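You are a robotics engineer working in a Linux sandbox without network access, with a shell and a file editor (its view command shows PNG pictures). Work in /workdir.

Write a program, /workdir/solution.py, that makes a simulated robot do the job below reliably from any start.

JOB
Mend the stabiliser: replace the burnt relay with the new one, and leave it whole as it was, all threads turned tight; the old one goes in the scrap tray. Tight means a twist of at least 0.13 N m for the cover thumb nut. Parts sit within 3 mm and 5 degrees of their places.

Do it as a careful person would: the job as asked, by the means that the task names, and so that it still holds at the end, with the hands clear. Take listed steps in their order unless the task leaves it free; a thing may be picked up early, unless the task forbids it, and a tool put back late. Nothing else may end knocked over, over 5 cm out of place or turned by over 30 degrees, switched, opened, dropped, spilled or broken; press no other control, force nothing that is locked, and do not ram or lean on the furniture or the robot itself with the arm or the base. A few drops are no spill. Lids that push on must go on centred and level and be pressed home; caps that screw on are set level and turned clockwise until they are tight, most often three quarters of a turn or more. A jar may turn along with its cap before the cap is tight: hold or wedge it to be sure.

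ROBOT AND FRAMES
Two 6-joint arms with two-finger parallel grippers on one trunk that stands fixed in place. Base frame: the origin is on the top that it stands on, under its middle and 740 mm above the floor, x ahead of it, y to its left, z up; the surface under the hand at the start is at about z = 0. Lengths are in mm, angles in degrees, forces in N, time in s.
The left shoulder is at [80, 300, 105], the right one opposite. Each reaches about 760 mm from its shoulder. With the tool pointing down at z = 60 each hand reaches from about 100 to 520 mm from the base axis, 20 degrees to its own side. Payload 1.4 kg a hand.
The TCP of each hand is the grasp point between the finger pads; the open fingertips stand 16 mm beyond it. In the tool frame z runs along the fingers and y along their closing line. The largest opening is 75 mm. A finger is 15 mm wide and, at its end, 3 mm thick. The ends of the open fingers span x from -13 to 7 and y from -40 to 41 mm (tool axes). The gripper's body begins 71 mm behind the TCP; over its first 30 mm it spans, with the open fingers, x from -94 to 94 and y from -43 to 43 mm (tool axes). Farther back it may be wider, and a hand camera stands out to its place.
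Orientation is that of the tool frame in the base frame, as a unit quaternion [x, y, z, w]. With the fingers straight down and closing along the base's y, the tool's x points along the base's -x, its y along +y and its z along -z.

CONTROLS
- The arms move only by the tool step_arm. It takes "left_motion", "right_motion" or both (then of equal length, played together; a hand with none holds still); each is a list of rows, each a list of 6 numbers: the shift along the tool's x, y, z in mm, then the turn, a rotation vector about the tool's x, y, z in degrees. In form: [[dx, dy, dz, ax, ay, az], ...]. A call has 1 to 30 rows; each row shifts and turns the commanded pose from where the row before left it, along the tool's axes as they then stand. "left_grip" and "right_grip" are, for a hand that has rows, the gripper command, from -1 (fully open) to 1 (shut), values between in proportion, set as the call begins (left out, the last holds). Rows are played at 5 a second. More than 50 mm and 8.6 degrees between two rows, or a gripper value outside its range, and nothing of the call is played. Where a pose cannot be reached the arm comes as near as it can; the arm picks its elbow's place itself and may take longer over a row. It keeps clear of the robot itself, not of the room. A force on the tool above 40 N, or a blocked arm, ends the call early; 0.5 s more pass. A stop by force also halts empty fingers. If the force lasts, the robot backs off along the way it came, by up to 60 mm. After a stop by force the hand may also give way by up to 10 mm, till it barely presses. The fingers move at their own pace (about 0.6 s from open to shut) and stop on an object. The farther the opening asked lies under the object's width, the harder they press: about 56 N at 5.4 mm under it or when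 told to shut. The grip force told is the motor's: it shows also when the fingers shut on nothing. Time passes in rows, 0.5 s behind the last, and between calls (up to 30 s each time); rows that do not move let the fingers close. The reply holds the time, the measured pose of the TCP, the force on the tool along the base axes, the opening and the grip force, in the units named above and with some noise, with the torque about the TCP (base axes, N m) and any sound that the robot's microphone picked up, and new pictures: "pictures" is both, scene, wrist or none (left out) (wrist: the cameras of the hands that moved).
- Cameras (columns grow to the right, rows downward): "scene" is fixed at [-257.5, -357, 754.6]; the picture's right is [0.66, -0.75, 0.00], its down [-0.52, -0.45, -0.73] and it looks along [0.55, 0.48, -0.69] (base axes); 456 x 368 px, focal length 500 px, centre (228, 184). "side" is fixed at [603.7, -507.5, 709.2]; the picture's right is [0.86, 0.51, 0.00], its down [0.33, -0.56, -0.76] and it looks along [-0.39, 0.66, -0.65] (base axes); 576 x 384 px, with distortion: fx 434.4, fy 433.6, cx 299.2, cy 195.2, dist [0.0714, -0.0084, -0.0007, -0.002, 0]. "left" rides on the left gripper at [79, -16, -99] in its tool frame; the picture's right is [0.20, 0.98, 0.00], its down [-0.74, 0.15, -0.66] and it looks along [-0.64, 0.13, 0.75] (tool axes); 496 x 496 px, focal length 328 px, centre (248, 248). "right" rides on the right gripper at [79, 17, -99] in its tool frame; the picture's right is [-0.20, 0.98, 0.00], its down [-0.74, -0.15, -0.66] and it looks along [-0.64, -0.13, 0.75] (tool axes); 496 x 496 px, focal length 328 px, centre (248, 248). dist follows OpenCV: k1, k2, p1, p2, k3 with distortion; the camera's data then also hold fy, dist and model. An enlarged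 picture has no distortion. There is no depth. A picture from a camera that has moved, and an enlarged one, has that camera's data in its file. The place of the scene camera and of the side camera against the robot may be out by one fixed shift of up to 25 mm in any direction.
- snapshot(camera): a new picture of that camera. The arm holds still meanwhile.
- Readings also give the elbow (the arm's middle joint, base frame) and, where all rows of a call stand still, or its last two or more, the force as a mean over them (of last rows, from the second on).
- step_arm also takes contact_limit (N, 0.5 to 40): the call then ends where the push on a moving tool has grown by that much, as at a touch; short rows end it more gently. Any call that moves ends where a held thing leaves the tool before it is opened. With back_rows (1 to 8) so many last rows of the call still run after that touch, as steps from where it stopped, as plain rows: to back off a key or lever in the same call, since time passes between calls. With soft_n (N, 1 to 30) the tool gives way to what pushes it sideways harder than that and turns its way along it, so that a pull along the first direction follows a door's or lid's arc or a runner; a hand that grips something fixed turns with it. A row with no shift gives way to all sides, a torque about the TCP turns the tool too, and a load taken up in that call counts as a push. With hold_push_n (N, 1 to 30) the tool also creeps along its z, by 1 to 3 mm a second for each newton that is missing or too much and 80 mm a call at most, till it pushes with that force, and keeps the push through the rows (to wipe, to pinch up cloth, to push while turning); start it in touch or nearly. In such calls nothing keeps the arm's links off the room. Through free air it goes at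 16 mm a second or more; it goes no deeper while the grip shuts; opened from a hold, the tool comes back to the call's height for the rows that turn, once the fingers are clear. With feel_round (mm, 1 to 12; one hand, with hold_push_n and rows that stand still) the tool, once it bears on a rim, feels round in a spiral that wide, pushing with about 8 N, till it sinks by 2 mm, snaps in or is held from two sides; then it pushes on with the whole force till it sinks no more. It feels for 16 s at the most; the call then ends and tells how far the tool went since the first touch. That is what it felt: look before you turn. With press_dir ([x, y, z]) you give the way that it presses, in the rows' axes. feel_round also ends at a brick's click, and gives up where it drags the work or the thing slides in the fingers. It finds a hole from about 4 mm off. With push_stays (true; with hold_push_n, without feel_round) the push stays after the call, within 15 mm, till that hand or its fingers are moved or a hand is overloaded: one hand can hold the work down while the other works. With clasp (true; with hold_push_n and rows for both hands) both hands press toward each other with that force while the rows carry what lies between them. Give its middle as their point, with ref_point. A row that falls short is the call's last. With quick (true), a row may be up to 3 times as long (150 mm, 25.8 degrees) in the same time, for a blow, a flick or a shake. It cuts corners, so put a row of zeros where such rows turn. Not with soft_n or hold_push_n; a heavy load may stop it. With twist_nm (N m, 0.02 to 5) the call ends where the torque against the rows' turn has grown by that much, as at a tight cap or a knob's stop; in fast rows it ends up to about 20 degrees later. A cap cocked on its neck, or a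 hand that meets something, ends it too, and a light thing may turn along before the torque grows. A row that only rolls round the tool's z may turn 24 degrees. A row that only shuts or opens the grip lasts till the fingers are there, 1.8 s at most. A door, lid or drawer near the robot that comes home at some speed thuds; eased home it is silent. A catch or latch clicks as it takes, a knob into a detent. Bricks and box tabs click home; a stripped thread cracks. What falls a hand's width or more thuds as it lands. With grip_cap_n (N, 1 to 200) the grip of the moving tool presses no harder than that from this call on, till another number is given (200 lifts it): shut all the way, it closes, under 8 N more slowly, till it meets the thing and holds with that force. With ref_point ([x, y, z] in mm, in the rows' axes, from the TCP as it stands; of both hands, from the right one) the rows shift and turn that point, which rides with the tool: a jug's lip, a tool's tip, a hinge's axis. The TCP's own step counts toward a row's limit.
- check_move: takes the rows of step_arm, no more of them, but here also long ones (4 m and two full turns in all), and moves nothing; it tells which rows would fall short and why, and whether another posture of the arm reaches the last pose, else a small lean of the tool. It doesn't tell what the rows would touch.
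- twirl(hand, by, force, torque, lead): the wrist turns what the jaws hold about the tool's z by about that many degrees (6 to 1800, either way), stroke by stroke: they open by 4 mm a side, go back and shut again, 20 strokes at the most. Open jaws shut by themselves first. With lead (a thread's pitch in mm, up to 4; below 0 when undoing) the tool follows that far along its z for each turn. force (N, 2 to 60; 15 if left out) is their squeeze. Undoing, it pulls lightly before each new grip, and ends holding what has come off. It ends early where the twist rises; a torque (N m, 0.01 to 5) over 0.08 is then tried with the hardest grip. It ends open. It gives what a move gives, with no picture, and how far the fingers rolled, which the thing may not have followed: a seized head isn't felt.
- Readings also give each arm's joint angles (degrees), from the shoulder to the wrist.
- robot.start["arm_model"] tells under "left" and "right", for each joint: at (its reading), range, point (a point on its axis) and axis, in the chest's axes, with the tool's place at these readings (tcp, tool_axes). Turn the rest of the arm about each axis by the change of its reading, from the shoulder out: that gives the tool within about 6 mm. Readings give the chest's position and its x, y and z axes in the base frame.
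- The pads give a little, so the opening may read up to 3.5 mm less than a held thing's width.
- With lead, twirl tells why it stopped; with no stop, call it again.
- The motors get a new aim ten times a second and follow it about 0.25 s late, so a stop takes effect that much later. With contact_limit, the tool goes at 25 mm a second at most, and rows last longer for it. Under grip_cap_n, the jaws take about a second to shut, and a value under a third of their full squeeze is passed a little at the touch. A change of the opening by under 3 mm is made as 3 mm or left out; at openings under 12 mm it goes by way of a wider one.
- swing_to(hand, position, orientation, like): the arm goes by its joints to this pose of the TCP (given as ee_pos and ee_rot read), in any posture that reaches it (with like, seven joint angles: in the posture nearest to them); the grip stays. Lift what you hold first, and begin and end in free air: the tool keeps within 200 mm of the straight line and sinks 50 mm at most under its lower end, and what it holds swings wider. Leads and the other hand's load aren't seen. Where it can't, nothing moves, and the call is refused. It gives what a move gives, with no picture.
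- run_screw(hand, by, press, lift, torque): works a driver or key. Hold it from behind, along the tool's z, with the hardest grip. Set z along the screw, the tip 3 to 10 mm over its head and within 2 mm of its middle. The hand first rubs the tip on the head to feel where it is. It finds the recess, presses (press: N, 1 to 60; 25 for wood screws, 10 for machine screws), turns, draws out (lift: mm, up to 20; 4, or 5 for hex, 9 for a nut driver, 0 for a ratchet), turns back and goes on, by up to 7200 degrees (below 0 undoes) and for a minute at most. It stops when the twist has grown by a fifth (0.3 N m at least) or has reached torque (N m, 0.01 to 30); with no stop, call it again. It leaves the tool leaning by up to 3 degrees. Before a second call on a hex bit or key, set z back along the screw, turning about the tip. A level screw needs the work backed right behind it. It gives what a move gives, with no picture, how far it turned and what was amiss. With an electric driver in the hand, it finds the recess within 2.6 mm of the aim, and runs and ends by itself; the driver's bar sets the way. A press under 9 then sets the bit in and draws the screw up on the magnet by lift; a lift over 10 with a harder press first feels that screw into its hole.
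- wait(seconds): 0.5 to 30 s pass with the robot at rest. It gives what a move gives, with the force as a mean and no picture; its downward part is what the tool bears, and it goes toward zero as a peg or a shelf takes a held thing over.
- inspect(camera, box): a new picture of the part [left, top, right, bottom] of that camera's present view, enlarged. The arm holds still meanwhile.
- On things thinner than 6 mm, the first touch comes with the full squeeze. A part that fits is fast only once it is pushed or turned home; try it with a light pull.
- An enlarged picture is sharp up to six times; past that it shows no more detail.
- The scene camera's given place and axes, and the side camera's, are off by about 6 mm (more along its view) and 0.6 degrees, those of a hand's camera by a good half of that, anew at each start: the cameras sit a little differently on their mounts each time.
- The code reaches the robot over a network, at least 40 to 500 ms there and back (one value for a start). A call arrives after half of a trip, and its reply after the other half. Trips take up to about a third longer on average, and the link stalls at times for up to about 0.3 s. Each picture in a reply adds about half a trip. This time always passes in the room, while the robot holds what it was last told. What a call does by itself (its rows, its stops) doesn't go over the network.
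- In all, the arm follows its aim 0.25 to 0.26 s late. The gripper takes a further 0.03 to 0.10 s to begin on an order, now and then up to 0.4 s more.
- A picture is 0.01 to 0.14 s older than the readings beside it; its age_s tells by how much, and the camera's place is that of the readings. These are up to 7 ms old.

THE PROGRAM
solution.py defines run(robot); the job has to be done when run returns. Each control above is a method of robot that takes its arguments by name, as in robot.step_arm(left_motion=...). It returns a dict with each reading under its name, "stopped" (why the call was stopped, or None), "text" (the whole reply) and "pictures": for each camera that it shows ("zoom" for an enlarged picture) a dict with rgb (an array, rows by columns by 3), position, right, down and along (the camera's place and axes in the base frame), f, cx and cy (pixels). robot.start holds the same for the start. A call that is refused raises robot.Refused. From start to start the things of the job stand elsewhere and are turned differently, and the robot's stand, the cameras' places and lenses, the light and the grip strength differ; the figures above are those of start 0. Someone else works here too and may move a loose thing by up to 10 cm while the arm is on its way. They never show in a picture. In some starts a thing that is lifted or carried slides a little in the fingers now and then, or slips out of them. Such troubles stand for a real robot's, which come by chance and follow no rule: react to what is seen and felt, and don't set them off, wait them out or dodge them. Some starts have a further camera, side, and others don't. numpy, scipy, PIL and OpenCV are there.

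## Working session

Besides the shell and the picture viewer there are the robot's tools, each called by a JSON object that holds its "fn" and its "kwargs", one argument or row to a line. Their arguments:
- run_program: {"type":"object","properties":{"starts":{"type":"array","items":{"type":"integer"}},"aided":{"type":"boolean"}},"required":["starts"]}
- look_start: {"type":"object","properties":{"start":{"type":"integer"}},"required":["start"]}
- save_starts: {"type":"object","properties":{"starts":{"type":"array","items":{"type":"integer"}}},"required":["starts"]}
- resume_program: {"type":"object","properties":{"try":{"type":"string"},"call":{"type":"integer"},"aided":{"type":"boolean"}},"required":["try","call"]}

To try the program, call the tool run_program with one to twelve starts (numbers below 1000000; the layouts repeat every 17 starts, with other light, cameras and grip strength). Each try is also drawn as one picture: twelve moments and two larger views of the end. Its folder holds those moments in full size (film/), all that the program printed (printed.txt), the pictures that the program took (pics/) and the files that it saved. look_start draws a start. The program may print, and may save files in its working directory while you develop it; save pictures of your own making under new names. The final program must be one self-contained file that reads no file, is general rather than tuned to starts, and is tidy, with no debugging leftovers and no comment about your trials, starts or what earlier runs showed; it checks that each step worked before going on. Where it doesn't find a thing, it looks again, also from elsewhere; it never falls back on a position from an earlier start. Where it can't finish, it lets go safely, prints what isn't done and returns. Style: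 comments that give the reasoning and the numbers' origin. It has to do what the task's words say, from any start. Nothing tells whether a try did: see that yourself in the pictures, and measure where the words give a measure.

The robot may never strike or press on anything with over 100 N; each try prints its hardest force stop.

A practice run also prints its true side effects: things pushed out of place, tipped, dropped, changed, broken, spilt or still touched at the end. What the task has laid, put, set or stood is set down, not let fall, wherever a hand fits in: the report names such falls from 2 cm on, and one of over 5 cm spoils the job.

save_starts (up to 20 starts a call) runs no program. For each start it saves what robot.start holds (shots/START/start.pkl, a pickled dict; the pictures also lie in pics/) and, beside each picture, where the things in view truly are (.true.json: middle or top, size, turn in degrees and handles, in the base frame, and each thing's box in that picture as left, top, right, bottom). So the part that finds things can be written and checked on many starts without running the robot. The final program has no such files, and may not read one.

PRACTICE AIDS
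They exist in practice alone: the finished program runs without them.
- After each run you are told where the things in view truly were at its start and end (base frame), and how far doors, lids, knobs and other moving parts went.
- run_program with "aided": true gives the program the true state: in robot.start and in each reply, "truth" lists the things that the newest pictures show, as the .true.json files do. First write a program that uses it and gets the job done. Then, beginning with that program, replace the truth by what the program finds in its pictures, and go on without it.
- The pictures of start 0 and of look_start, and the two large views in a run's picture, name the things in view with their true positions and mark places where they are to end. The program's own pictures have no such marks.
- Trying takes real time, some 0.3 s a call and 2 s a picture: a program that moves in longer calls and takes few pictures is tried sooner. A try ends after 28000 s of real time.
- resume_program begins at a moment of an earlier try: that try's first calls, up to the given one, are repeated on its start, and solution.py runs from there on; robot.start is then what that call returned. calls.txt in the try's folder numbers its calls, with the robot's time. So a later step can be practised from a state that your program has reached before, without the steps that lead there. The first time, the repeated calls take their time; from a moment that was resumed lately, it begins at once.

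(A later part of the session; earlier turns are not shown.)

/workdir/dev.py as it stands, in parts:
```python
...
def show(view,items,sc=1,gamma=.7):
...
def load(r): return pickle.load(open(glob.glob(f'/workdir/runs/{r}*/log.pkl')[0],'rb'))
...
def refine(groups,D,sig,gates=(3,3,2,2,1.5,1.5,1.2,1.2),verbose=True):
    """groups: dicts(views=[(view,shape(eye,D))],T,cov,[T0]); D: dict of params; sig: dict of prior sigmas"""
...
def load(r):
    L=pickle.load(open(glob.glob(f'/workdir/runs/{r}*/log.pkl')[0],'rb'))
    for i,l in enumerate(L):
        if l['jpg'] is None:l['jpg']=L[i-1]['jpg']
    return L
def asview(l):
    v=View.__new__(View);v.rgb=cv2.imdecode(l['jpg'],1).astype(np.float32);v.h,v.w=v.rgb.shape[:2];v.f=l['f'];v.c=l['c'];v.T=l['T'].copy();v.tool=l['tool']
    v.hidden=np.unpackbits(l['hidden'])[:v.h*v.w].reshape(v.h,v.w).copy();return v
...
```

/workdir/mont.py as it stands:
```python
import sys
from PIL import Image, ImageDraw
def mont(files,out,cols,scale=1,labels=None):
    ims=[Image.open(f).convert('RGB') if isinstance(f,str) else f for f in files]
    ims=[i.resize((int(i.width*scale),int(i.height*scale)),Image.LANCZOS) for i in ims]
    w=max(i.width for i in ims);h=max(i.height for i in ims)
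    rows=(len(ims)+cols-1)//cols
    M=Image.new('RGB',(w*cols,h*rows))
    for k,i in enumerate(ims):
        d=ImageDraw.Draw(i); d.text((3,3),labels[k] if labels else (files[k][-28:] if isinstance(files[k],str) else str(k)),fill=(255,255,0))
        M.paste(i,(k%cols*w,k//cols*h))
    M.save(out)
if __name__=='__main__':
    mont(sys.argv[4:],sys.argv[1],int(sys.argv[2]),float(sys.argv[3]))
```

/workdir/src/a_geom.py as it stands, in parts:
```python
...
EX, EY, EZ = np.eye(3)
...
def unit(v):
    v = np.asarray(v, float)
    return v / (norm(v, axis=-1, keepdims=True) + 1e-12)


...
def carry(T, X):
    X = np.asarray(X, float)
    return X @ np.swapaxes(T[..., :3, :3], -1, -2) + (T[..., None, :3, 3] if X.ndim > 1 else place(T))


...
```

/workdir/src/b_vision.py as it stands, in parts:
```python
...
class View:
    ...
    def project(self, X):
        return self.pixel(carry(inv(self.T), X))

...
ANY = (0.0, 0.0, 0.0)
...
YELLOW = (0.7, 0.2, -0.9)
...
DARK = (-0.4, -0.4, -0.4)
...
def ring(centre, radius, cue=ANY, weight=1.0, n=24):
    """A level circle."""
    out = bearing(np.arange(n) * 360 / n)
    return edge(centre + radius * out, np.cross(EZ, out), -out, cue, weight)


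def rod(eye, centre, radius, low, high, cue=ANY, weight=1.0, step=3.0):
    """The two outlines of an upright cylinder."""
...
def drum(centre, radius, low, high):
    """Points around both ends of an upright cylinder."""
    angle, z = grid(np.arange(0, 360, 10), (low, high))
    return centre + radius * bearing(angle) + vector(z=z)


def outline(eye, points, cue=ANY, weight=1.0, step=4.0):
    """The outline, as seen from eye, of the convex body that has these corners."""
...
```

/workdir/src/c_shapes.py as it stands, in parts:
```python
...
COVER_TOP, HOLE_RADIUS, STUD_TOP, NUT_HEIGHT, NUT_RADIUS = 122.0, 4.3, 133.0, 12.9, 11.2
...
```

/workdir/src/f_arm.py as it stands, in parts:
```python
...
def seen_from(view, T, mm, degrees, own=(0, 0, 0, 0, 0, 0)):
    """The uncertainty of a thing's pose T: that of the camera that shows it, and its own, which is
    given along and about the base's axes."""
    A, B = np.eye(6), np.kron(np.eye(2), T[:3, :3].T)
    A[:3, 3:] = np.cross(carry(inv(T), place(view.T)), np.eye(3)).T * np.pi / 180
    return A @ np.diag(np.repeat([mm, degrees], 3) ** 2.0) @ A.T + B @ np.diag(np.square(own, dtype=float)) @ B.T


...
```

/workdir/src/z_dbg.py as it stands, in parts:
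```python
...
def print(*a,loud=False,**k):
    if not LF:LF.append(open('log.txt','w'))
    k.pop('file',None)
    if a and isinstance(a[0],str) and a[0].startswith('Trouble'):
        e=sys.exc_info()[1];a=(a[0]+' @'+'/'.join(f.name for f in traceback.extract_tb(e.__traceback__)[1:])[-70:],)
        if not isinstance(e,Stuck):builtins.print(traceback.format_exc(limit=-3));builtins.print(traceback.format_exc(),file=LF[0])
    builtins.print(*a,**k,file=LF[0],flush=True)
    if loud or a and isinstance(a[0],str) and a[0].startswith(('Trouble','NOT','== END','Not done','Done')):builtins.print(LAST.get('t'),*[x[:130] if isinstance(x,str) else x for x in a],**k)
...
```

View /workdir/runs/045_start99/film.png

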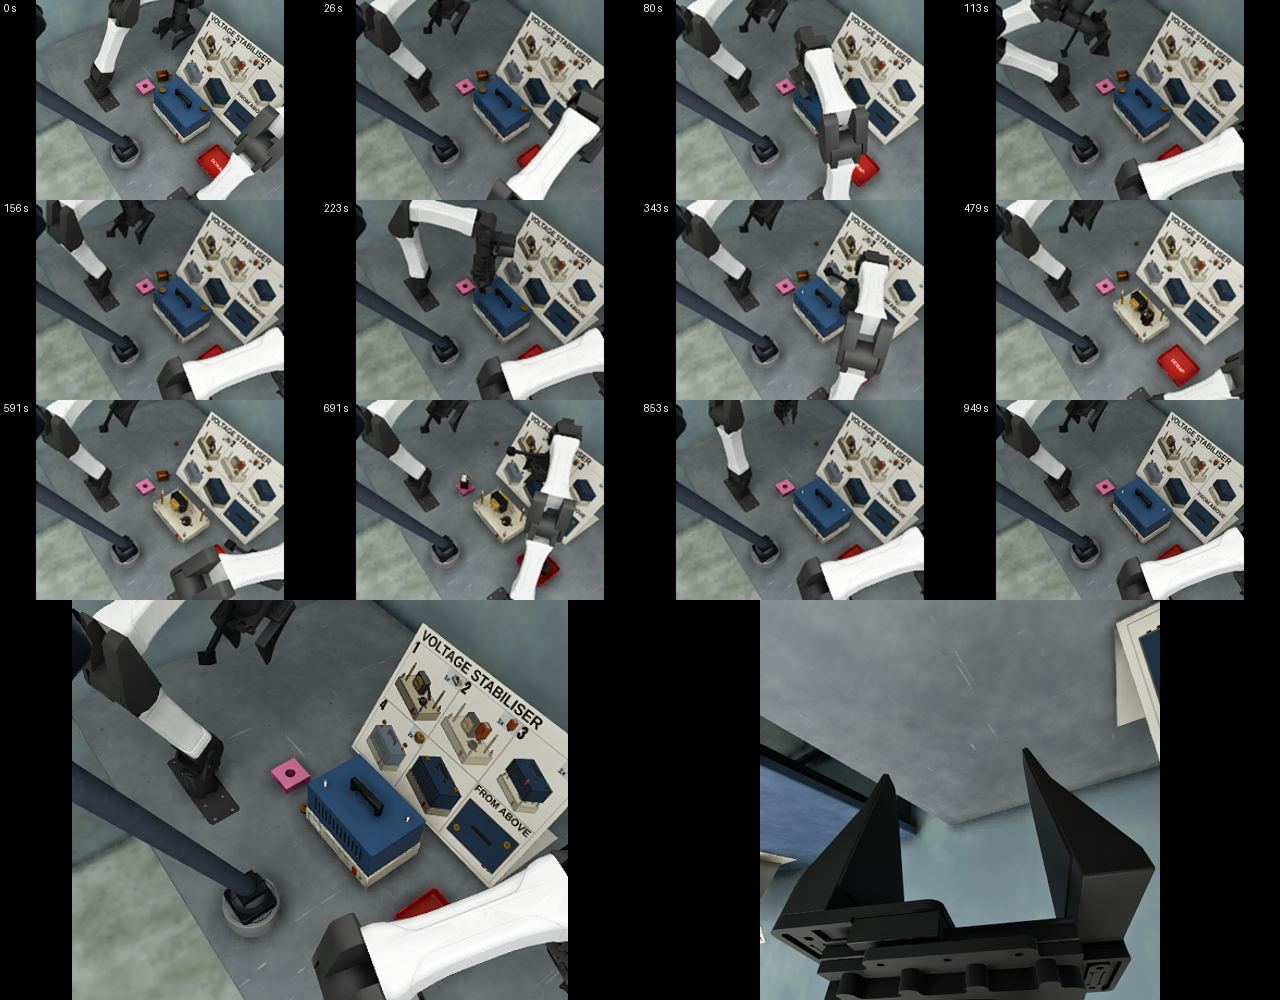

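```bash
cd /workdir && awk '$2>880 && $2<912' runs/045_start99/steps.txt | cut -c1-250; echo; grep -h -A2 'lower screw_on/insert' runs/04[25]_start*/log.txt | grep -v '^--' | cut -c1-130 | awk '/lower/{printf "\n%s", substr($0,36)} /stroke/{if(!s[NR-1]){printf "  ||%s", substr($0,index($0,"30)")+3,22)}; s[NR]=1}' | head -60
```

```text
576 881.3 screw_on/insert/carry_over/go l n10 p[205.6, 70.5, 183.0] f[-0.4, -0.5, 1.3] o19.3 q[51  4  0 87 84 87 34] | left joints allow a turn about the tool's z of: [160.0, -80.0]
579 883.3 screw_on/insert/move l n2 p[209.1, 70.6, 168.2] f[1.2, -0.5, 0.4] o19.3 q[50  5  0 90 82 87 34] | left joints allow a turn about the tool's z of: [160.0, -80.0]
582 885.1 screw_on/insert/lower l n1 p[209.5, 71.9, 162.3] f[2.9, -3.6, 2.2] o19.3 q[50  5  0 91 80 87 34] | left joints allow a turn about the tool's z of: [160.0, -80.0]
583 886.1 screw_on/insert/lower l n1 p[209.2, 71.4, 156.5] f[3.3, -3.7, 2.7] o19.3 q[50  5  0 92 79 87 34] | left joints allow a turn about the tool's z of: [160.0, -80.0]
584 887.1 screw_on/insert/lower l n1 p[208.6, 71.2, 154.9] f[1.9, -3.1, 0.8] o19.3 q[50  4  0 93 78 87 34] | left joints allow a turn about the tool's z of: [160.0, -80.0]
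585 888.2 screw_on/insert/lower l n1 p[209.0, 71.6, 151.4] f[-1.4, 1.4, -1.2] o19.3 q[50  4  0 94 77 87 34] | left joints allow a turn about the tool's z of: [160.0, -80.0]
586 889.1 screw_on/insert/lower l n1 p[209.5, 71.1, 150.0] f[1.8, -3.1, 2.0] o19.3 q[50  4  0 95 77 87 34] | left joints allow a turn about the tool's z of: [160.0, -80.0]
587 890.7 screw_on/let_go/rest l n3 p[208.7, 72.0, 148.9] f[1.6, -2.1, 0.9] o38.3 q[50  4  0 95 77 87 34] | left joints allow a turn about the tool's z of: [160.0, -80.0]
588 891.6 screw_on/move l n1 p[207.4, 73.4, 148.5] f[-1.6, 2.1, -1.0] o38.3 q[50  4  0 95 77 87 30] | left joints allow a turn about the tool's z of: [160.0, -90.0]
589 892.6 screw_on/move l n1 p[206.8, 71.7, 148.1] f[-1.4, 2.5, -1.5] o38.3 q[51  4  0 95 77 87 29] | left joints allow a turn about the tool's z of: [160.0, -90.0]
590 894.7 screw_on/stroke/roll l n6 p[206.9, 69.1, 148.9] f[0.2, -1.6, 0.6] o38.3 q[ 47  -7   0 106  77  87 110] | left joints allow a turn about the tool's z of: [240.0, 0.0]
591 895.7 screw_on/stroke/move l n1 p[205.6, 70.7, 148.4] f[1.2, -1.3, -1.3] o38.3 q[ 47  -7   0 106  77  87 108] | left joints allow a turn about the tool's z of: [240.0, -10.0]
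592 896.6 screw_on/stroke/move l n1 p[205.3, 72.1, 150.7] f[0.1, -1.5, -0.6] o38.3 q[ 47  -7   0 106  77  87 106] | left joints allow a turn about the tool's z of: [240.0, -10.0]
593 900.6 screw_on/stroke/roll l n12 p[208.0, 72.1, 154.1] f[1.7, -4.0, 3.2] o20.7 q[ 65  -6   0 103  78  88 -97] | left joints allow a turn about the tool's z of: [10.0, -230.0]
594 904.1 screw_on/stroke/roll l n12 p[208.2, 71.0, 154.9] f[0.6, -1.5, -0.2] o37.6 q[ 46  -5   0 104  78  87  95] | left joints allow a turn about the tool's z of: [230.0, -20.0]
595 905.3 screw_on/stroke/move l n2 p[206.1, 72.2, 150.7] f[3.3, -2.6, 3.1] o37.6 q[ 46  -7   0 106  77  87 106] | left joints allow a turn about the tool's z of: [240.0, -10.0]
596 907.7 screw_on/stroke/roll l n12 p[206.2, 69.5, 153.5] f[0.5, 0.2, 0.1] o5.2 q[ 46  -8   0 106  77  86 107] | left joints allow a turn about the tool's z of: [240.0, -10.0] / heard: thud / stopped in row 2 (left hand): the held thing left the too
597 909.5 screw_on/stroke/rest l n2 p[206.3, 69.6, 153.5] f[-0.1, 0.2, 0.0] o38.2 q[ 46  -8   0 106  77  86 107] | left joints allow a turn about the tool's z of: [240.0, -10.0]
599 911.6 recover/retreat/rest l n3 p[206.1, 69.5, 153.5] f[0.4, 0.0, -0.2] o48.2 q[ 46  -8   0 106  77  86 107] | left joints allow a turn about the tool's z of: [240.0, -10.0]


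 [-0.4  0.2 -0.1] [-0.1 -0.3  9.4] [0.5 3.5 7.4]
 [-0.5  0.2  0. ] [-0.7 -0.5  9.7] [0.6 2.6 6.5]
 [-0.5  0.2 -0. ] [-0.4 -0.4  9.3] [-2.  -1.5  2.9]
 [-0.3  0.2 -0.1] [ 0.1 -0.7  8.9] [-2.3 -3.1  1.9]
 [ 0.5  0.2 -0.1] [0.4 0.3 4.6] [3.9 5.4 4.3]  || [ 1.  -1.2 -1.1] [2. 
 [-0.3  0.4 -0.2] [ 1.3 -0.4  6.1] [2.5 2.  2.7]  || [-0.1 -0.2 -0.7] [3.1
 [ 0.2 -0.1  0. ] [0.3 0.2 7.6] [ 2.9 -3.6  1.8]  || [ 0.1 -0.8 -0.5] [-0.
 [ 0.2 -0.2  0.1] [-1.4 -0.1  5.2] [-0.3  0.2  3.3]  || [-1.9 -0.1 -0.9] [3.4
 [0.2 0.2 0. ] [1.1 0.2 5.5] [ 1.2 -3.   2.7]  || [-0.4 -0.8 -1. ] [ 2.
 [-0.3  0.3  0.1] [ 0.3 -0.   6. ] [2.8 2.8 2.5]  || [ 0.5  0.8 -1.1] [1.4
 [ 0.1  0.1 -0. ] [-0.1 -0.5  7.2] [ 2.  -0.7  0.6]  || [-0.6  0.8 -1.5] [ 0.
 [ 0. -0. -0.] [-0.4 -0.4  7.4] [ 0.8 -1.5  1.7]  || [-1.3 -0.  -1.1] [ 0.
 [ 0.2  0.2 -0.1] [ 0.8 -0.4  6.2] [ 2.4 -2.7  2.6]  || [ 0.1 -0.4 -0.2] [ 0.
 [ 0.5  0.  -0.2] [0.5 0.1 5.4] [3.  4.7 2.3]  || [-0.1 -0.6 -0.6] [1.9
 [0.6 0.5 0. ] [ 0.1 -0.2 10.4] [-0.1  0.7  7.2]
 [-0.1 -0.2  0.1] [1.3 0.1 5.4] [ 1.7 -1.9  1.4]  || [ 0.6 -0.6 -2.5] [ 1.
 [-0.2 -0.  -0. ] [-1.   1.1  5.4] [2.8 4.3 5.1]  || [-1.2  2.  -0.6] [0.2
 [-0.  -0.2  0.1] [ 0.4 -0.7  6.2] [ 2.7 -1.   2.2]  || [ 0.  -0.6 -0.9] [ 2.
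 [-0.1 -0.   0.1] [ 0.5 -0.1  5.3] [ 0.2 -0.5  0.7]  || [ 0.1 -0.7  0.1] [0.9
 [-0.2  0.1  0. ] [ 0.1 -0.2 10.7] [-2.3 -2.   6. ]
 [-0.6  0.2  0.1] [ 0.  -0.1 11. ] [-0.3  1.2  6.4]
 [-0.4  0.3 -0. ] [ 0.1 -0.3 10.7] [-1.4 -3.6  3.1]
 [-0.7  0.3 -0.1] [-0.1  0.3 11.2] [-0.2  1.7  6.3]
 [-0.6  0.1 -0. ] [-0.6 -0.2 11.4] [0.5 1.3 6.1]
 [-0.1 -0.2 -0. ] [-0.4 -0.   6.8] [1.6 4.7 2. ]  || [-1.1  0.2 -0.5] [1.8
 [ 0.2 -0.1  0.1] [ 0.5 -0.7  5.5] [0.3 1.3 4.7]  || [ 0.  -1.  -1.2] [4.3
 [ 0.1  0.1 -0. ] [ 0.4 -0.9  6.3] [ 1.  -2.6  0.8]  || [ 1.9 -0.5  1.3] [ 0.
 [ 2.3  1.4 -0. ] [ 1.1 -0.2 10.8] [0.4 0.9 5. ]
 [2.  1.2 0.1] [-0.4  0.3 10.6] [-0.6  1.6  4.1]
 [2.3 1.5 0. ] [ 0.2 -0.9 10.6] [ 1.4 -1.4  6.5]
 [2.2 1.3 0. ] [ 0.3 -0.1 10.3] [-0.7  1.3  4.4]
 [ 1.4  1.  -0. ] [ 0.9 -0.2  5.6] [ 0.5 -0.7  0.5]  || [-1.  -0.1 -0.9] [-1.
 [ 0.  -0.2 -0. ] [-0.1 -0.7  7.4] [1.5 2.5 1.8]  || [-0.7  0.8 -1.4] [4.2
 [0.5 0.5 0.1] [-0.5 -0.3 10.8] [ 0.8 -0.4  7.8]
 [0.2 0.4 0. ] [0.2 0.  5.7] [ 1.6 -1.4  4.1]  || [-0.7 -0.  -0.8] [ 3.
 [ 0.   0.1 -0.2] [ 0.5 -0.1  6. ] [1.6 4.6 3.1]  || [-0.7  1.  -1.3] [4.2
 [-0.2 -0.2 -0.3] [0.3 0.2 5.7] [ 2.4 -3.5  1.5]  || [-0.4 -0.3  0.1] [ 3.
 [-0.  -0.2  0.1] [-0.3  0.1  5.5] [-0.7  1.5  3.6]  || [-0.6  0.9 -0.9] [2.7
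 [-0.1  0.3  0. ] [-0.1 -0.2 10.4] [-2.4 -4.   1.7]
 [-0.4  0.2  0. ] [0.2 0.4 5.5] [-1.  -1.4  0.7]  || [ 0.8 -0.3 -1.7] [1.9
 [-0.   0.1  0.1] [ 0.6 -0.9  6.2] [-0.4  0.4 -0.6]  || [ 0.1  0.3 -1.4] [ 1.
 [ 0.  -0.1  0. ] [-0.7 -0.3  7.8] [1.7 4.4 2.2]  || [-0.5  0.5 -0.9] [1.1
 [ 0.5 -0.1  0.1] [ 0.2 -0.5  6.1] [ 2.6 -2.8  2.4]  || [-1.4 -1.  -0.7] [ 1.
 [-0.1  0.  -0.1] [-0.6 -0.6  6.3] [-1.5 -2.   0.4]  || [-1.8  0.2 -0.8] [2.5
 [ 0.   0.1 -0.3] [ 0.3 -0.2  6. ] [1.1 3.6 3.9]  || [ 0.2 -0.7 -1.6] [2.2
 [ 0.1 -0.5 -0. ] [-1.1  0.1  6.5] [2.7 1.3 1.8]  || [-1.2 -0.6 -1.4] [3. 
 [0.2 0.4 0. ] [ 0.8 -0.1  5.5] [ 1.  -0.8  6.2]  || [ 1.4  1.1 -2.1] [ 0.
 [ 0.2  0.1 -0.1] [ 0.7 -0.1  7.3] [1.7 3.5 1.8]  || [-0.6  0.5  0.1] [2.8
 [ 0.1 -0.1 -0.1] [ 0.1 -0.5  6.1] [ 1.1 -3.5  3.5]  || [-1.9 -0.9 -0.5] [ 2.
 [ 0.1 -0.  -0. ] [ 0.1 -0.5 10.3] [-2.  -3.3 -0.3]
 [-0.3  0.1  0.2] [ 0.5 -0.1 12.5] [-2.1 -3.6 -0.3]
 [-0.   0.1  0. ] [ 0.   0.1 12. ] [-2.  -4.2 -0.1]
 [-0.   0.1  0. ] [ 0.2 -0.3 12.2] [-2.7 -4.1  1.3]
 [-0.1  0.1  0. ] [ 0.1 -0.7 12.3] [-2.3 -3.4 -1.1]
 [-0.4  0.3 -0. ] [ 0.4  0.2 12.4] [-2.3 -1.4  2.5]
 [-0.2  0.3  0.1] [ 0.5  0.1 12.3] [-1.3 -2.8  1.9]
 [-0.1  0.1  0.1] [ 0.4 -0.2 12.4] [-2.6 -3.2  0.7]
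 [ 0.2  0.  -0. ] [-0.1 -0.5 11.9] [-1.9 -2.8  1.3]
 [ 0.2 -0.2 -0. ] [-0.8  0.7  7.1] [0.8 1.5 3.5]  || [ 1.  -1.5 -0.9] [3.8
```

```bash
cd /workdir && grep -m1 '  S ' runs/045_start99/log.txt; awk '/^== 2/{p=1} /^== 4/{p=0} p' runs/045_start99/log.txt | grep stroke | sed 's/np.float64//g' | cut -c1-120; awk '$2>215 && $2<232' runs/045_start99/steps.txt | cut -c1-150; grep -n "def stroke" -A14 old/src_041/k_job.py
```

```text
  S [253.5  11.7   0.    0.    0.    0.1] ([253.0, 10.0, 67.0], -90.0, 0) [ 0.3 -0.3  0.6  3.8  2.5  2.6  0.1  0.1  2.2 -0.3 -0.1] [ 0.6  0.   0.3  1.9  2.5  0.9 -0.1 -0.1  0.6  0.4  0.2] [-4.3  3.9  4. ] [ 3.2  1.7 -7.6]
   stroke ((116.0), (-116.0)) [ 0.2 -1.1  2.3] [1.3 2.1 4.3] -0.05 19.4 -97 []
   stroke ((116.0), (-116.0)) [0.8 0.6 0.6] [ 4.7 -1.   5.6] -0.1 19.3 -97 []
   stroke ((116.0), (-116.0)) [0.3 0.  0. ] [3.9 0.5 5.9] -0.05 19.3 -96 []
   stroke ((116.0), (-116.0)) [0.9 0.7 1. ] [1.5 2.  3.8] -0.03 19.3 -97 []
   stroke ((116.0), (-116.0)) [ 0.3 -0.   0.2] [ 4.6 -1.1  6.1] -0.05 19.3 -97 []
   stroke ((116.0), (-116.0)) [0.9 0.7 0.6] [0.9 1.1 2.5] -0.05 19.3 -97 []
   stroke ((116.0), (-116.0)) [0.5 0.3 1.6] [ 3.3 -1.4  4.9] -0.09 19.3 -97 []
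   stroke ((116.0), (-116.0)) [ 0.6 -0.   0.6] [3.1 0.8 5.5] -0.13 19.3 -97 []
   stroke ((116.0), (-116.0)) [0.7 0.7 0.9] [ 4.  -0.5  5.1] -0.11 19.3 -97 []
   stroke ((116.0), (-116.0)) [ 0.1 -0.1  0. ] [3.  0.8 5.8] -0.06 19.3 -97 []
   stroke ((116.0), (-116.0)) [ 1.6 -0.4 -0. ] [3.  4.2 0.3] -0.06 19.4 -100 []
   stroke ((116.0), (-116.0)) [0.7 0.3 0.9] [ 1.1  2.9 -0.2] -0.09 19.4 -100 []
   stroke ((116.0), (-116.0)) [ 1.4 -0.1  0.4] [3.4 3.4 1.6] -0.12 19.4 -100 []
   stroke ((116.0), (-116.0)) [0.4 0.2 1.6] [0.9 1.1 0. ] -0.12 19.4 -101 []
   stroke ((116.0), (-116.0)) [ 1.6 -0.7  0.8] [-0.4 -0.8 -0.3] -0.07 19.4 -101 []
   stroke ((116.0), (-116.0)) [ 0.2  0.2 -0. ] [3.1 2.3 1. ] -0.09 19.3 -100 []
   stroke ((116.0), (-116.0)) [0.8 0.4 1.4] [1.2 2.3 0.4] -0.1 19.4 -100 []
   stroke ((116.0), (-116.0)) [0.6 0.1 1.1] [2.5 3.4 0.3] -0.04 19.3 -101 []
   stroke ((116.0), (-116.0)) [ 1.4 -0.1  0.5] [4.7 5.9 2. ] -0.05 19.4 -100 []
   stroke ((116.0), (-116.0)) [ 0.  -0.2  2.4] [3.5 4.8 2.4] -0.02 19.4 -100 []
132 215.2 undo/stroke/roll l n12 p[207.3, 71.6, 150.0] f[1.5, 2.0, 3.8] o19.3 q[ 46  -4   0 104  78  88  96] | left joints allow a turn about the tool
133 218.7 undo/stroke/roll l n12 p[202.2, 66.0, 145.7] f[1.1, -2.4, 2.1] o38.2 q[ 66  -4   0 104  77  87 -96] | left joints allow a turn about the too
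134 219.9 undo/stroke/move l n2 p[201.9, 65.2, 146.8] f[0.9, -3.7, 2.7] o38.2 q[  66   -6    0  105   77   87 -106] | left joints allow a turn about t
135 223.3 undo/stroke/roll l n12 p[206.6, 70.9, 150.0] f[4.6, -1.1, 6.1] o19.3 q[ 47  -5   0 104  77  88  96] | left joints allow a turn about the too
136 226.7 undo/stroke/roll l n12 p[201.8, 66.2, 146.8] f[2.6, -2.9, 2.3] o38.3 q[ 66  -4   0 104  77  87 -96] | left joints allow a turn about the too
137 227.9 undo/stroke/move l n2 p[202.1, 64.6, 148.3] f[1.1, -4.2, 2.5] o38.3 q[  66   -6    0  105   77   87 -107] | left joints allow a turn about t
138 228.9 undo/stroke/move l n1 p[201.5, 66.2, 147.4] f[0.4, -1.2, 0.7] o38.3 q[  66   -6    0  105   77   87 -107] | left joints allow a turn about t
24:    def stroke(self, arm, name, centre, start, end, squeeze=200, **options):
25-        """Takes the nut anew with the hand rolled to start, and turns it to end. While the nut
26-        is held the hand isn't steered by its readings, which would bend the stud's way."""
27-        arm.roll(start, GRIPS[name][1])
28-        arm.move(arm.facing(centre, 0, start), tol=1.2, tries=2)
29-        stopped = arm.roll(end, 0, grip_cap_n=squeeze, **options)
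30-        if abs(arm.opening - GRIPS[name][0]) > 3:
31-            arm.rest(2, grip=GRIPS[name][1])
32-            self.confirm(arm, "cover")
33-            self.fitted.discard(name)
34-            raise Lost(name, "isn't on its stud")
35-        return stopped
36-
37-    def undo(self, name):
38-        """The thread has a pitch of 1 mm and is about six turns long."""
```

```bash
cd /workdir && awk '/^DROP/{p=1} p' runs/045_start90/log.txt | cut -c1-150 | head -50; echo; awk '/^DROP/{p=1} p' runs/045_start101/log.txt | grep -v 'lower\|check_hold' | cut -c1-150 | head -90
```

```text
DROP first nut screw_on/insert/move [215.5  83.3 157.5]
Trouble: the first nut slipped out of the fingers. @<lambda>/screw_on/insert/move/follow/trace/play/play
   [437] identify side first nut [216. 100. 122.] 0.66 65 [208.1  88.5 150.6] 95
  found first nut 793.9 [208.1  88.5 150.6] 83 truth 
   [438] recover/find_again/study first nut 0.4 65 [-5.3 12.1 14.  -0.6 -0.4  0.1]
   [612] identify left first nut [208.1  88.5 135.3] 0.67 67 [203.3 105.2 146.5] 90
   [613] recover/find_again/study/confirm first nut 0.64 67 [-0.1 -0.  -0.  -0.3  0.1  0. ]
  move first nut right b40 [-6.7  0.  16.5] [400.    0.    1.8]
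   [614] screw_on/fetch/pick/confirm first nut 0.13 60 [ 0.4  2.1  1.5 -0.3 -0.   0. ]
Trouble: the first nut doesn't show in its place. @<lambda>/screw_on/fetch/pick/confirm
   [788] identify side first nut [216. 100. 122.] 0.7 63 [209.3  90.5 147.2] 88
  found first nut 832.6 [209.3  90.5 147.2] 85 truth 
   [789] recover/find_again/study first nut 0.29 54 [ 8.5  8.3 11.1 -1.1  0.7  0.2]
   [963] identify left first nut [209.3  90.5 131.3] 0.85 66 [210.1 101.3 136.7] 87
   [964] recover/find_again/study/confirm first nut 0.84 66 [ 0.1  0.1  0.1 -0.  -0.  -0. ]
  move first nut right b50 [-8.   0.  15.2] [400.    0.    1.8]
   [965] screw_on/fetch/pick/confirm first nut 0.66 57 [ 2.5  2.5  5.3 -0.6 -0.3  0. ]
   lower screw_on/fetch/pick (1.5, 6) [-0.  -0.  -0.2] [-0.2 -0.2  0.2] [0.7 3.  0.8]
   [966] screw_on/fetch/pick/confirm first nut 0.53 48 [ 3.2  2.4  0.8  0.1 -0.3 -0. ]
   [967] ew_on/fetch/leave/set_down/carry_over/check_hold first nut 0.39 28 [-0.3 -0.1 -0.2 -0.   0.1 -0. ]
   [968] ew_on/fetch/leave/set_down/carry_over/check_hold first nut 0.76 28 [-0.2 -0.1 -4.4 -0.   3.8 -0. ]
   lower screw_on/fetch/leave/set_down (-5, 4, 3) [-0.6  0.3 -0.1] [ 0.9  1.9 -3.1] [-3.6 -1.1  1.2]
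  set down [400.    0.    1.8] 15
   [969] screw_on/fetch/leave/examine/study first nut 0.48 59 [-0.6 -1.3 -0.3  0.1 -0.  -0.2]
   [1143] identify right first nut [400.7   3.7   0. ] 0.88 76 [400.9   5.3   6.8] 166
   [1144] screw_on/fetch/leave/examine/study/confirm first nut 0.83 76 [-0.  -0.  -0.1 -0.  -0.   0.1]
Trouble: no hand can take the first nut to its place. @<lambda>/screw_on/fetch/w/next_move
Trouble: no hand can take the first nut to its place. @<lambda>/screw_on/fetch/w/next_move
Trouble: no hand can take the first nut to its place. @<lambda>/screw_on/fetch/w/next_move
NOT DONE tighten the first nut

DROP second nut screw_on/insert/move [ 289.4 -161.6  152.2]
Trouble: the second nut slipped out of the fingers. @<lambda>/screw_on/insert/move/follow/trace/play/play
   [463] identify scene second nut [ 280. -160.  122.] 0.79 73 [ 277.  -156.1  137. ] 170
  found second nut 1109.7 [ 277.  -156.1  137. ] 177 truth 
   [464] recover/find_again/study second nut 0.88 75 [-0.3 -1.4  0.6  0.3  0.2  1.4]
   [479] identify right second nut [ 277.  -156.1  128. ] 0.73 74 [ 279.  -157.1  134.4] 180
   [480] recover/find_again/study/confirm second nut 0.85 75 [-0.2 -1.5  0.5  0.2  0.1  1.2]
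  move second nut left b110 [-4.9  8.5  4.9] [200.  100.   11.2]
   [481] screw_on/fetch/pick/confirm second nut 0.33 52 [ 2.8  0.9  0.2 -0.   0.   0.2]
Trouble: the second nut doesn't show in its place. @<lambda>/screw_on/fetch/pick/confirm
   [655] identify scene second nut [ 280. -160.  122.] 0.84 63 [ 280.5 -162.4  129.4] 171
  found second nut 1146.9 [ 280.5 -162.4  129.4] 167 truth 
   [656] recover/find_again/study second nut 0.62 68 [ 0.8  6.4 -0.5 -0.  -0.   0.3]
   [830] identify right second nut [ 280.5 -162.4  120.9] 0.87 74 [ 276.5 -157.6  137.8] 163
   [831] recover/find_again/study/confirm second nut 0.79 74 [ 0.1 -0.1 -0.1 -0.1 -0.  -0.2]
  move second nut right b100 [-5.2 -9.   6.7] [ 100.  -100.    11.2]
   [832] screw_on/fetch/pick/confirm second nut 0.29 54 [-1.4 -1.1  3.4  0.2 -0.1 -0.1]
Trouble: the second nut doesn't show in its place. @<lambda>/screw_on/fetch/pick/confirm
   [1006] identify scene second nut [ 276. -160.  122.] 0.79 72 [ 277.1 -156.8  136.3] 168
  found second nut 1177.8 [ 277.1 -156.8  136.3] 153 truth 
   [1007] recover/find_again/study second nut 0.77 74 [-0.6 -0.3  0.9  0.2  0.   0.3]
   [1022] identify right second nut [ 277.1 -156.8  127.6] 0.8 74 [ 279.1 -157.5  134.1] 180
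   [1023] recover/find_again/study/confirm second nut 0.74 74 [ 0.2 -0.1 -0.9 -0.1 -0.1 -0.5]
  move second nut left b130 [-6.7 11.6  1.2] [200.  100.   11.2]
   [1024] screw_on/fetch/pick/confirm second nut 0.47 62 [-6.1 -0.6  1.3 -0.2 -0.1 -0.2]
   [1025] screw_on/fetch/pick/confirm second nut 0.53 55 [-1.4 -0.7  0.2 -0.  -0.  -0.1]
Trouble: the second nut slipped out of the fingers. @>/screw_on/fetch/leave/w/set_down/carry_over/go/follow/trace/play/play
   [1040] identify scene second nut [292. -20. 122.] 0.77 73 [291.6 -20.2 128.5] 180
  found second nut 1229.4 [291.6 -20.2 128.5] 174 truth 
   [1041] recover/find_again/study second nut 0.87 75 [-0.3  1.2  0.8  0.2  0.1 -0.1]
   [1056] identify right second nut [291.6 -20.2 122. ] 0.84 75 [292.  -19.  128.5] 180
   [1057] recover/find_again/study/confirm second nut 0.78 75 [-0.3  1.   0.6  0.1  0.1 -0.2]
  move second nut left b140 [-3.7  6.4 -4.9] [300.  100.   13.6]
   [1058] screw_on/fetch/pick/confirm second nut 0.71 73 [ 0.7 -1.2 -0.2  0.   0.  -0.3]
   [1059] screw_on/fetch/pick/confirm second nut 0.68 73 [-0.2  0.7 -0.2 -0.   0.  -0. ]
  set down [300.  100.   13.6] 102
   [1062] screw_on/fetch/leave/examine/study second nut 0.63 75 [ 2.7  0.5 -1.7 -1.3  2.3 -0.5]
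   [1077] identify left second nut [304.2  91.2   0. ] 0.82 73 [306.4  93.6  11.2] 90
   [1078] screw_on/fetch/leave/examine/study/confirm second nut 0.82 73 [-0.7 -0.  -0.2  0.  -0.   0. ]
  move second nut left b110 [-9.9  0.   4.9] [300.  100.   11.2]
   [1079] screw_on/fetch/pick/confirm second nut 0.81 72 [-0.5 -0.5  0.1  0.7 -0.1  0. ]
   [1080] screw_on/fetch/pick/confirm second nut 0.79 73 [0.7 0.7 1.  0.  0.  0. ]
  set down [300.  100.   11.2] 90
   [1083] screw_on/fetch/leave/examine/study second nut 0.76 72 [-0.7 -0.5 -1.8 -0.6 -0.   0. ]
   [1098] identify left second nut [306.1  98.2   0. ] 0.78 72 [304.3  98.3  11.2] 90
   [1099] screw_on/fetch/leave/examine/study/confirm second nut 0.81 72 [-0.6  0.2  0.1  1.4 -0.   0. ]
  move second nut left b100 [-10.3   0.    6.7] [300.  100.   11.2]
   [1100] screw_on/fetch/pick/confirm second nut 0.78 70 [-0.7  0.9  0.6  0.  -0.   0. ]
   [1101] screw_on/fetch/pick/confirm second nut 0.83 70 [-0.5 -0.6 -0.7  0.1  0.  -0. ]
  set down [300.  100.   11.2] 90
   [1104] screw_on/fetch/leave/examine/study second nut 0.74 69 [-0.7  0.4  1.3 -1.7  0.1  0. ]
   [1119] identify left second nut [306.1  97.9   0. ] 0.78 69 [307.4  97.8  11.2] 90
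   [1120] screw_on/fetch/leave/examine/study/confirm second nut 0.72 69 [-0.6 -0.  -0.1 -0.1  0.   0. ]
  move second nut left b100 [-10.3   0.    6.7] [300.  100.   11.2]
   [1121] screw_on/fetch/pick/confirm second nut 0.79 69 [-0.5 -1.3 -0.9 -0.2  0.  -0. ]
   [1122] screw_on/fetch/pick/confirm second nut 0.82 70 [-0.4 -0.2 -0.7 -0.   0.   0. ]
  set down [300.  100.   11.2] 90
   [1125] screw_on/fetch/leave/examine/study second nut 0.84 71 [-0.9 -1.2  0.7 -0.5 -0.   0. ]
   [1140] identify left second nut [306.8  98.    0. ] 0.86 71 [307.   96.8  11.2] 90
   [1141] screw_on/fetch/leave/examine/study/confirm second nut 0.81 71 [-1.  -0.  -0.  -0.2 -0.1  0. ]
  move second nut left b100 [-10.3   0.    6.7] [300.  100.   11.2]
   [1142] screw_on/fetch/pick/confirm second nut 0.77 70 [-0.6  0.  -0.2  0.4 -0.   0. ]
   [1143] screw_on/fetch/pick/confirm second nut 0.82 70 [-0.7  1.4 -0.1 -0.2 -0.   0.1]
  set down [300.  100.   11.2] 90
   [1146] screw_on/fetch/leave/examine/study second nut 0.83 70 [-0.5 -1.   0.4 -0.4  0.1  0. ]
   [1161] identify left second nut [306.7  97.3   0. ] 0.87 70 [306.7  96.3  11.2] 90
   [1162] screw_on/fetch/leave/examine/study/confirm second nut 0.84 70 [-0.7  0.   0.   0.2  0.   0. ]
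  move second nut left b100 [-10.3   0.    6.7] [300.  100.   11.2]
   [1163] screw_on/fetch/pick/confirm second nut 0.76 70 [-0.7  1.1  0.3 -0.6 -0.   0. ]
   [1164] screw_on/fetch/pick/confirm second nut 0.87 71 [-0.4 -0.3 -0.6 -0.   0.  -0. ]
  set down [300.  100.   11.2] 90
   [1167] screw_on/fetch/leave/examine/study second nut 0.75 72 [-0.8  1.1  1.1  0.9 -0.   0. ]
   [1182] identify left second nut [306.3  97.6   0. ] 0.75 72 [307.6  98.3  11.2] 90
   [1183] screw_on/fetch/leave/examine/study/confirm second nut 0.78 72 [-0.6  0.   0.1  0.7 -0.   0. ]
Trouble: the second nut can't be got into the right grasp. @<lambda>/screw_on/fetch
NOT DONE tighten the second nut
```

```bash
cd /workdir && sed -n 20,60p dev.py; python3 dev.py 045_start90 964 965 968 1144; cp v/a.png v/b.png; python3 dev.py 045_start101 480 1057 1078 1099; python3 -c "
from PIL import Image
a,b=Image.open('v/b.png'),Image.open('v/a.png');print(a.size,b.size)
c=Image.new('RGB',(max(a.width,b.width),a.height+b.height));c.paste(a,(0,0));c.paste(b,(0,a.height));c.save('v/c.png')"
```

```text
def keepmask(view,T,edges):
    X = carry(T, edges[:, :3]);uv = view.pixel(X)
    along = view.pixel(X + 0.01 * edges[:, 3:6] @ T[:3, :3].T) - uv
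    return (X[:, 2] > 20) & view.shows(uv) & (np.linalg.norm(along, axis=1) * X[:, 2] > 0.002 * view.f)
def refine(groups,D,sig,gates=(3,3,2,2,1.5,1.5,1.2,1.2),verbose=True):
    """groups: dicts(views=[(view,shape(eye,D))],T,cov,[T0]); D: dict of params; sig: dict of prior sigmas"""
    names=list(sig);D=dict(D);D0=dict(D);n=len(names)
    for g in groups: g.setdefault('T0',g['T'].copy())
    for gate in gates:
        S=np.diag([1/sig[k]**2 for k in names]);b=S@np.array([D0[k]-D[k] for k in names]);back=[];rs=[]
        for g in groups:
            Js,Ks,os,ws=[],[],[],[]
            for v,shape in g['views']:
                loc=inv(v.T)@g['T'];eye=inv(loc)[:3,3];E=shape(eye,D)
                f=edge_profiles(v,loc,E,int(max(10,3*gate)))
                if f is None: continue
                keep=keepmask(v,loc,E);off,tr=edge_offsets(f[0],f[1],gate);K=np.zeros((len(off),n))
                for i,k in enumerate(names):
                    for h in(.01,-.01):
                        E2=shape(eye,{**D,k:D[k]+h})
                        if E2.shape==E.shape:
                            d=((v.pixel(carry(loc,E2[keep,:3]))-f[4])*f[5]).sum(1)/h
                            if abs(d).max()<200:K[:,i]=d;break
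                Js.append(f[2]);Ks.append(K);os.append(off);ws.append(f[3]*tr/(1+(off/(.5*gate))**2)**2)
            if not Js: back.append(None);continue
            J,K,o,w=map(np.concatenate,(Js,Ks,os,ws));rs.append((w@o**2,w.sum()))
            P=np.linalg.inv(g['cov']);H=J.T@(w[:,None]*J)+P;C=J.T@(w[:,None]*K);r=J.T@(w*o)-P@unscrew(inv(g['T0'])@g['T'])
            Hi=np.linalg.inv(H);S+=K.T@(w[:,None]*K)-C.T@Hi@C;b+=K.T@(w*o)-C.T@Hi@r;back.append((Hi,C,r))
        d=np.linalg.solve(S,b)
        for k,x in zip(names,d):D[k]+=x
        for g,bk in zip(groups,back):
            if bk:g['T']=g['T']@screw(bk[0]@(bk[2]-bk[1]@d));g['post']=bk[0]
    rs=np.array(rs).sum(0);sd=np.sqrt(np.diag(np.linalg.inv(S)))
    if verbose:print('rms',round(np.sqrt(rs[0]/rs[1]),3),' '.join(f'{k}={D[k]:.2f}({s:.2f})' for k,s in zip(names,sd)))
    return D
def load(r):
    L=pickle.load(open(glob.glob(f'/workdir/runs/{r}*/log.pkl')[0],'rb'))
    for i,l in enumerate(L):
        if l['jpg'] is None:l['jpg']=L[i-1]['jpg']
    return L
def asview(l):
(1584, 396) (1584, 396)
```

View /workdir/v/c.png

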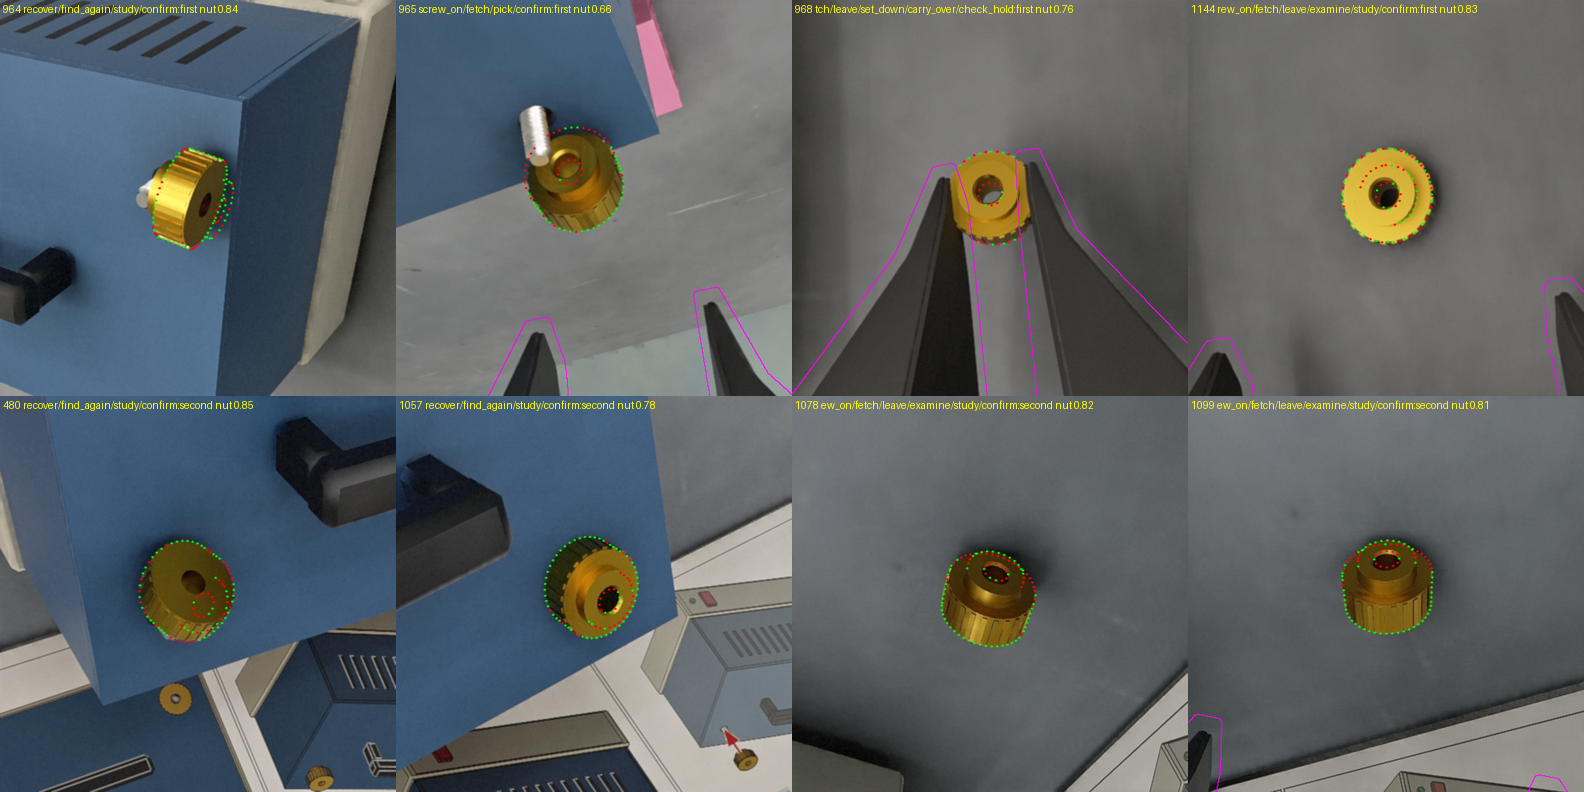

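```bash
cd /workdir && sed -n 60,90p dev.py
```

```text
def asview(l):
    v=View.__new__(View);v.rgb=cv2.imdecode(l['jpg'],1).astype(np.float32);v.h,v.w=v.rgb.shape[:2];v.f=l['f'];v.c=l['c'];v.T=l['T'].copy();v.tool=l['tool']
    v.hidden=np.unpackbits(l['hidden'])[:v.h*v.w].reshape(v.h,v.w).copy();return v
def shows(r,idx=None,cols=4,sc=.9,out='v/a.png'):
    L=load(r);ims=[];lab=[]
    for i in (idx or range(len(L))):
        l=L[i];ims.append(show(asview(l),[(lambda e:l['edges'].astype(float),l['fit'])] if 'fit' in l else []));lab.append(f"{i} {l['tag'][-50:]} {l.get('quality',0):.2f}")
    mont(ims,out,cols,sc,lab)
if __name__=='__main__' and len(sys.argv)>2: shows(sys.argv[1],[int(x) for x in sys.argv[2:]],min(4,len(sys.argv)-2),.8 if len(sys.argv)>5 else 1)
```

```bash
cd /workdir && cat > x/n1.py <<'E'
from dev import *
def shp(eye,D):
    rim=drum(0,D['R'],D['c'],D['H']);rows=[outline(eye,rim,YELLOW,1,1.5)];up=unit(eye-NUT_HEIGHT/2*EZ)[2]
    if up>0.2:rows+=[ring(D['H']*EZ,D['h1'],DARK,1,16)]
    if up<-0.2:rows+=[ring(0*EZ,D['h0'],DARK,1,16),ring(0*EZ,D['r'],ANY,1,24)]
    if up<.3:rows+=[rod(eye,np.zeros(3),D['r'],0,3.5,ANY,1,1.2)]
    return np.vstack(rows)
G=[];V=[]
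for r,idx in(('045_start101',[1057,1058,1059,1078,1079,1099,1100,1120,1121,1141,1162]),('045_start90',[1144]),('045_start99',[303,263,264])):
    L=load(r)
    for i in idx:
        v=asview(L[i]);T=L[i]['fit']
        G.append(dict(views=[(v,shp)],T=T,cov=seen_from(v,T,.5,.2,[2,2,.5,3,3,3])));V.append(v)
D=refine(G,dict(R=11.2,c=4.5,H=13,h1=3.2,h0=3.2,r=7),dict(R=.2,c=1,H=.3,h1=.5,h0=.5,r=1),gates=(6,5,4,3,3,2,2,1.5,1.5))
ims=[]
for g,v in zip(G,V):
    uv=v.project(carry(g['T'],6*EZ));im=show(v,[(lambda e:shp(e,D),g['T'])],2);ims.append(im.crop((2*uv[0]-140,2*uv[1]-140,2*uv[0]+140,2*uv[1]+140)))
mont(ims,'v/a.png',5,1,['']*15)
E
python3 -c "exec(open('x/n1.py').read())"
```

```text
rms 0.347 R=11.29(0.02) c=4.35(0.07) H=12.61(0.05) h1=3.24(0.05) h0=3.27(0.04) r=7.38(0.03)
```

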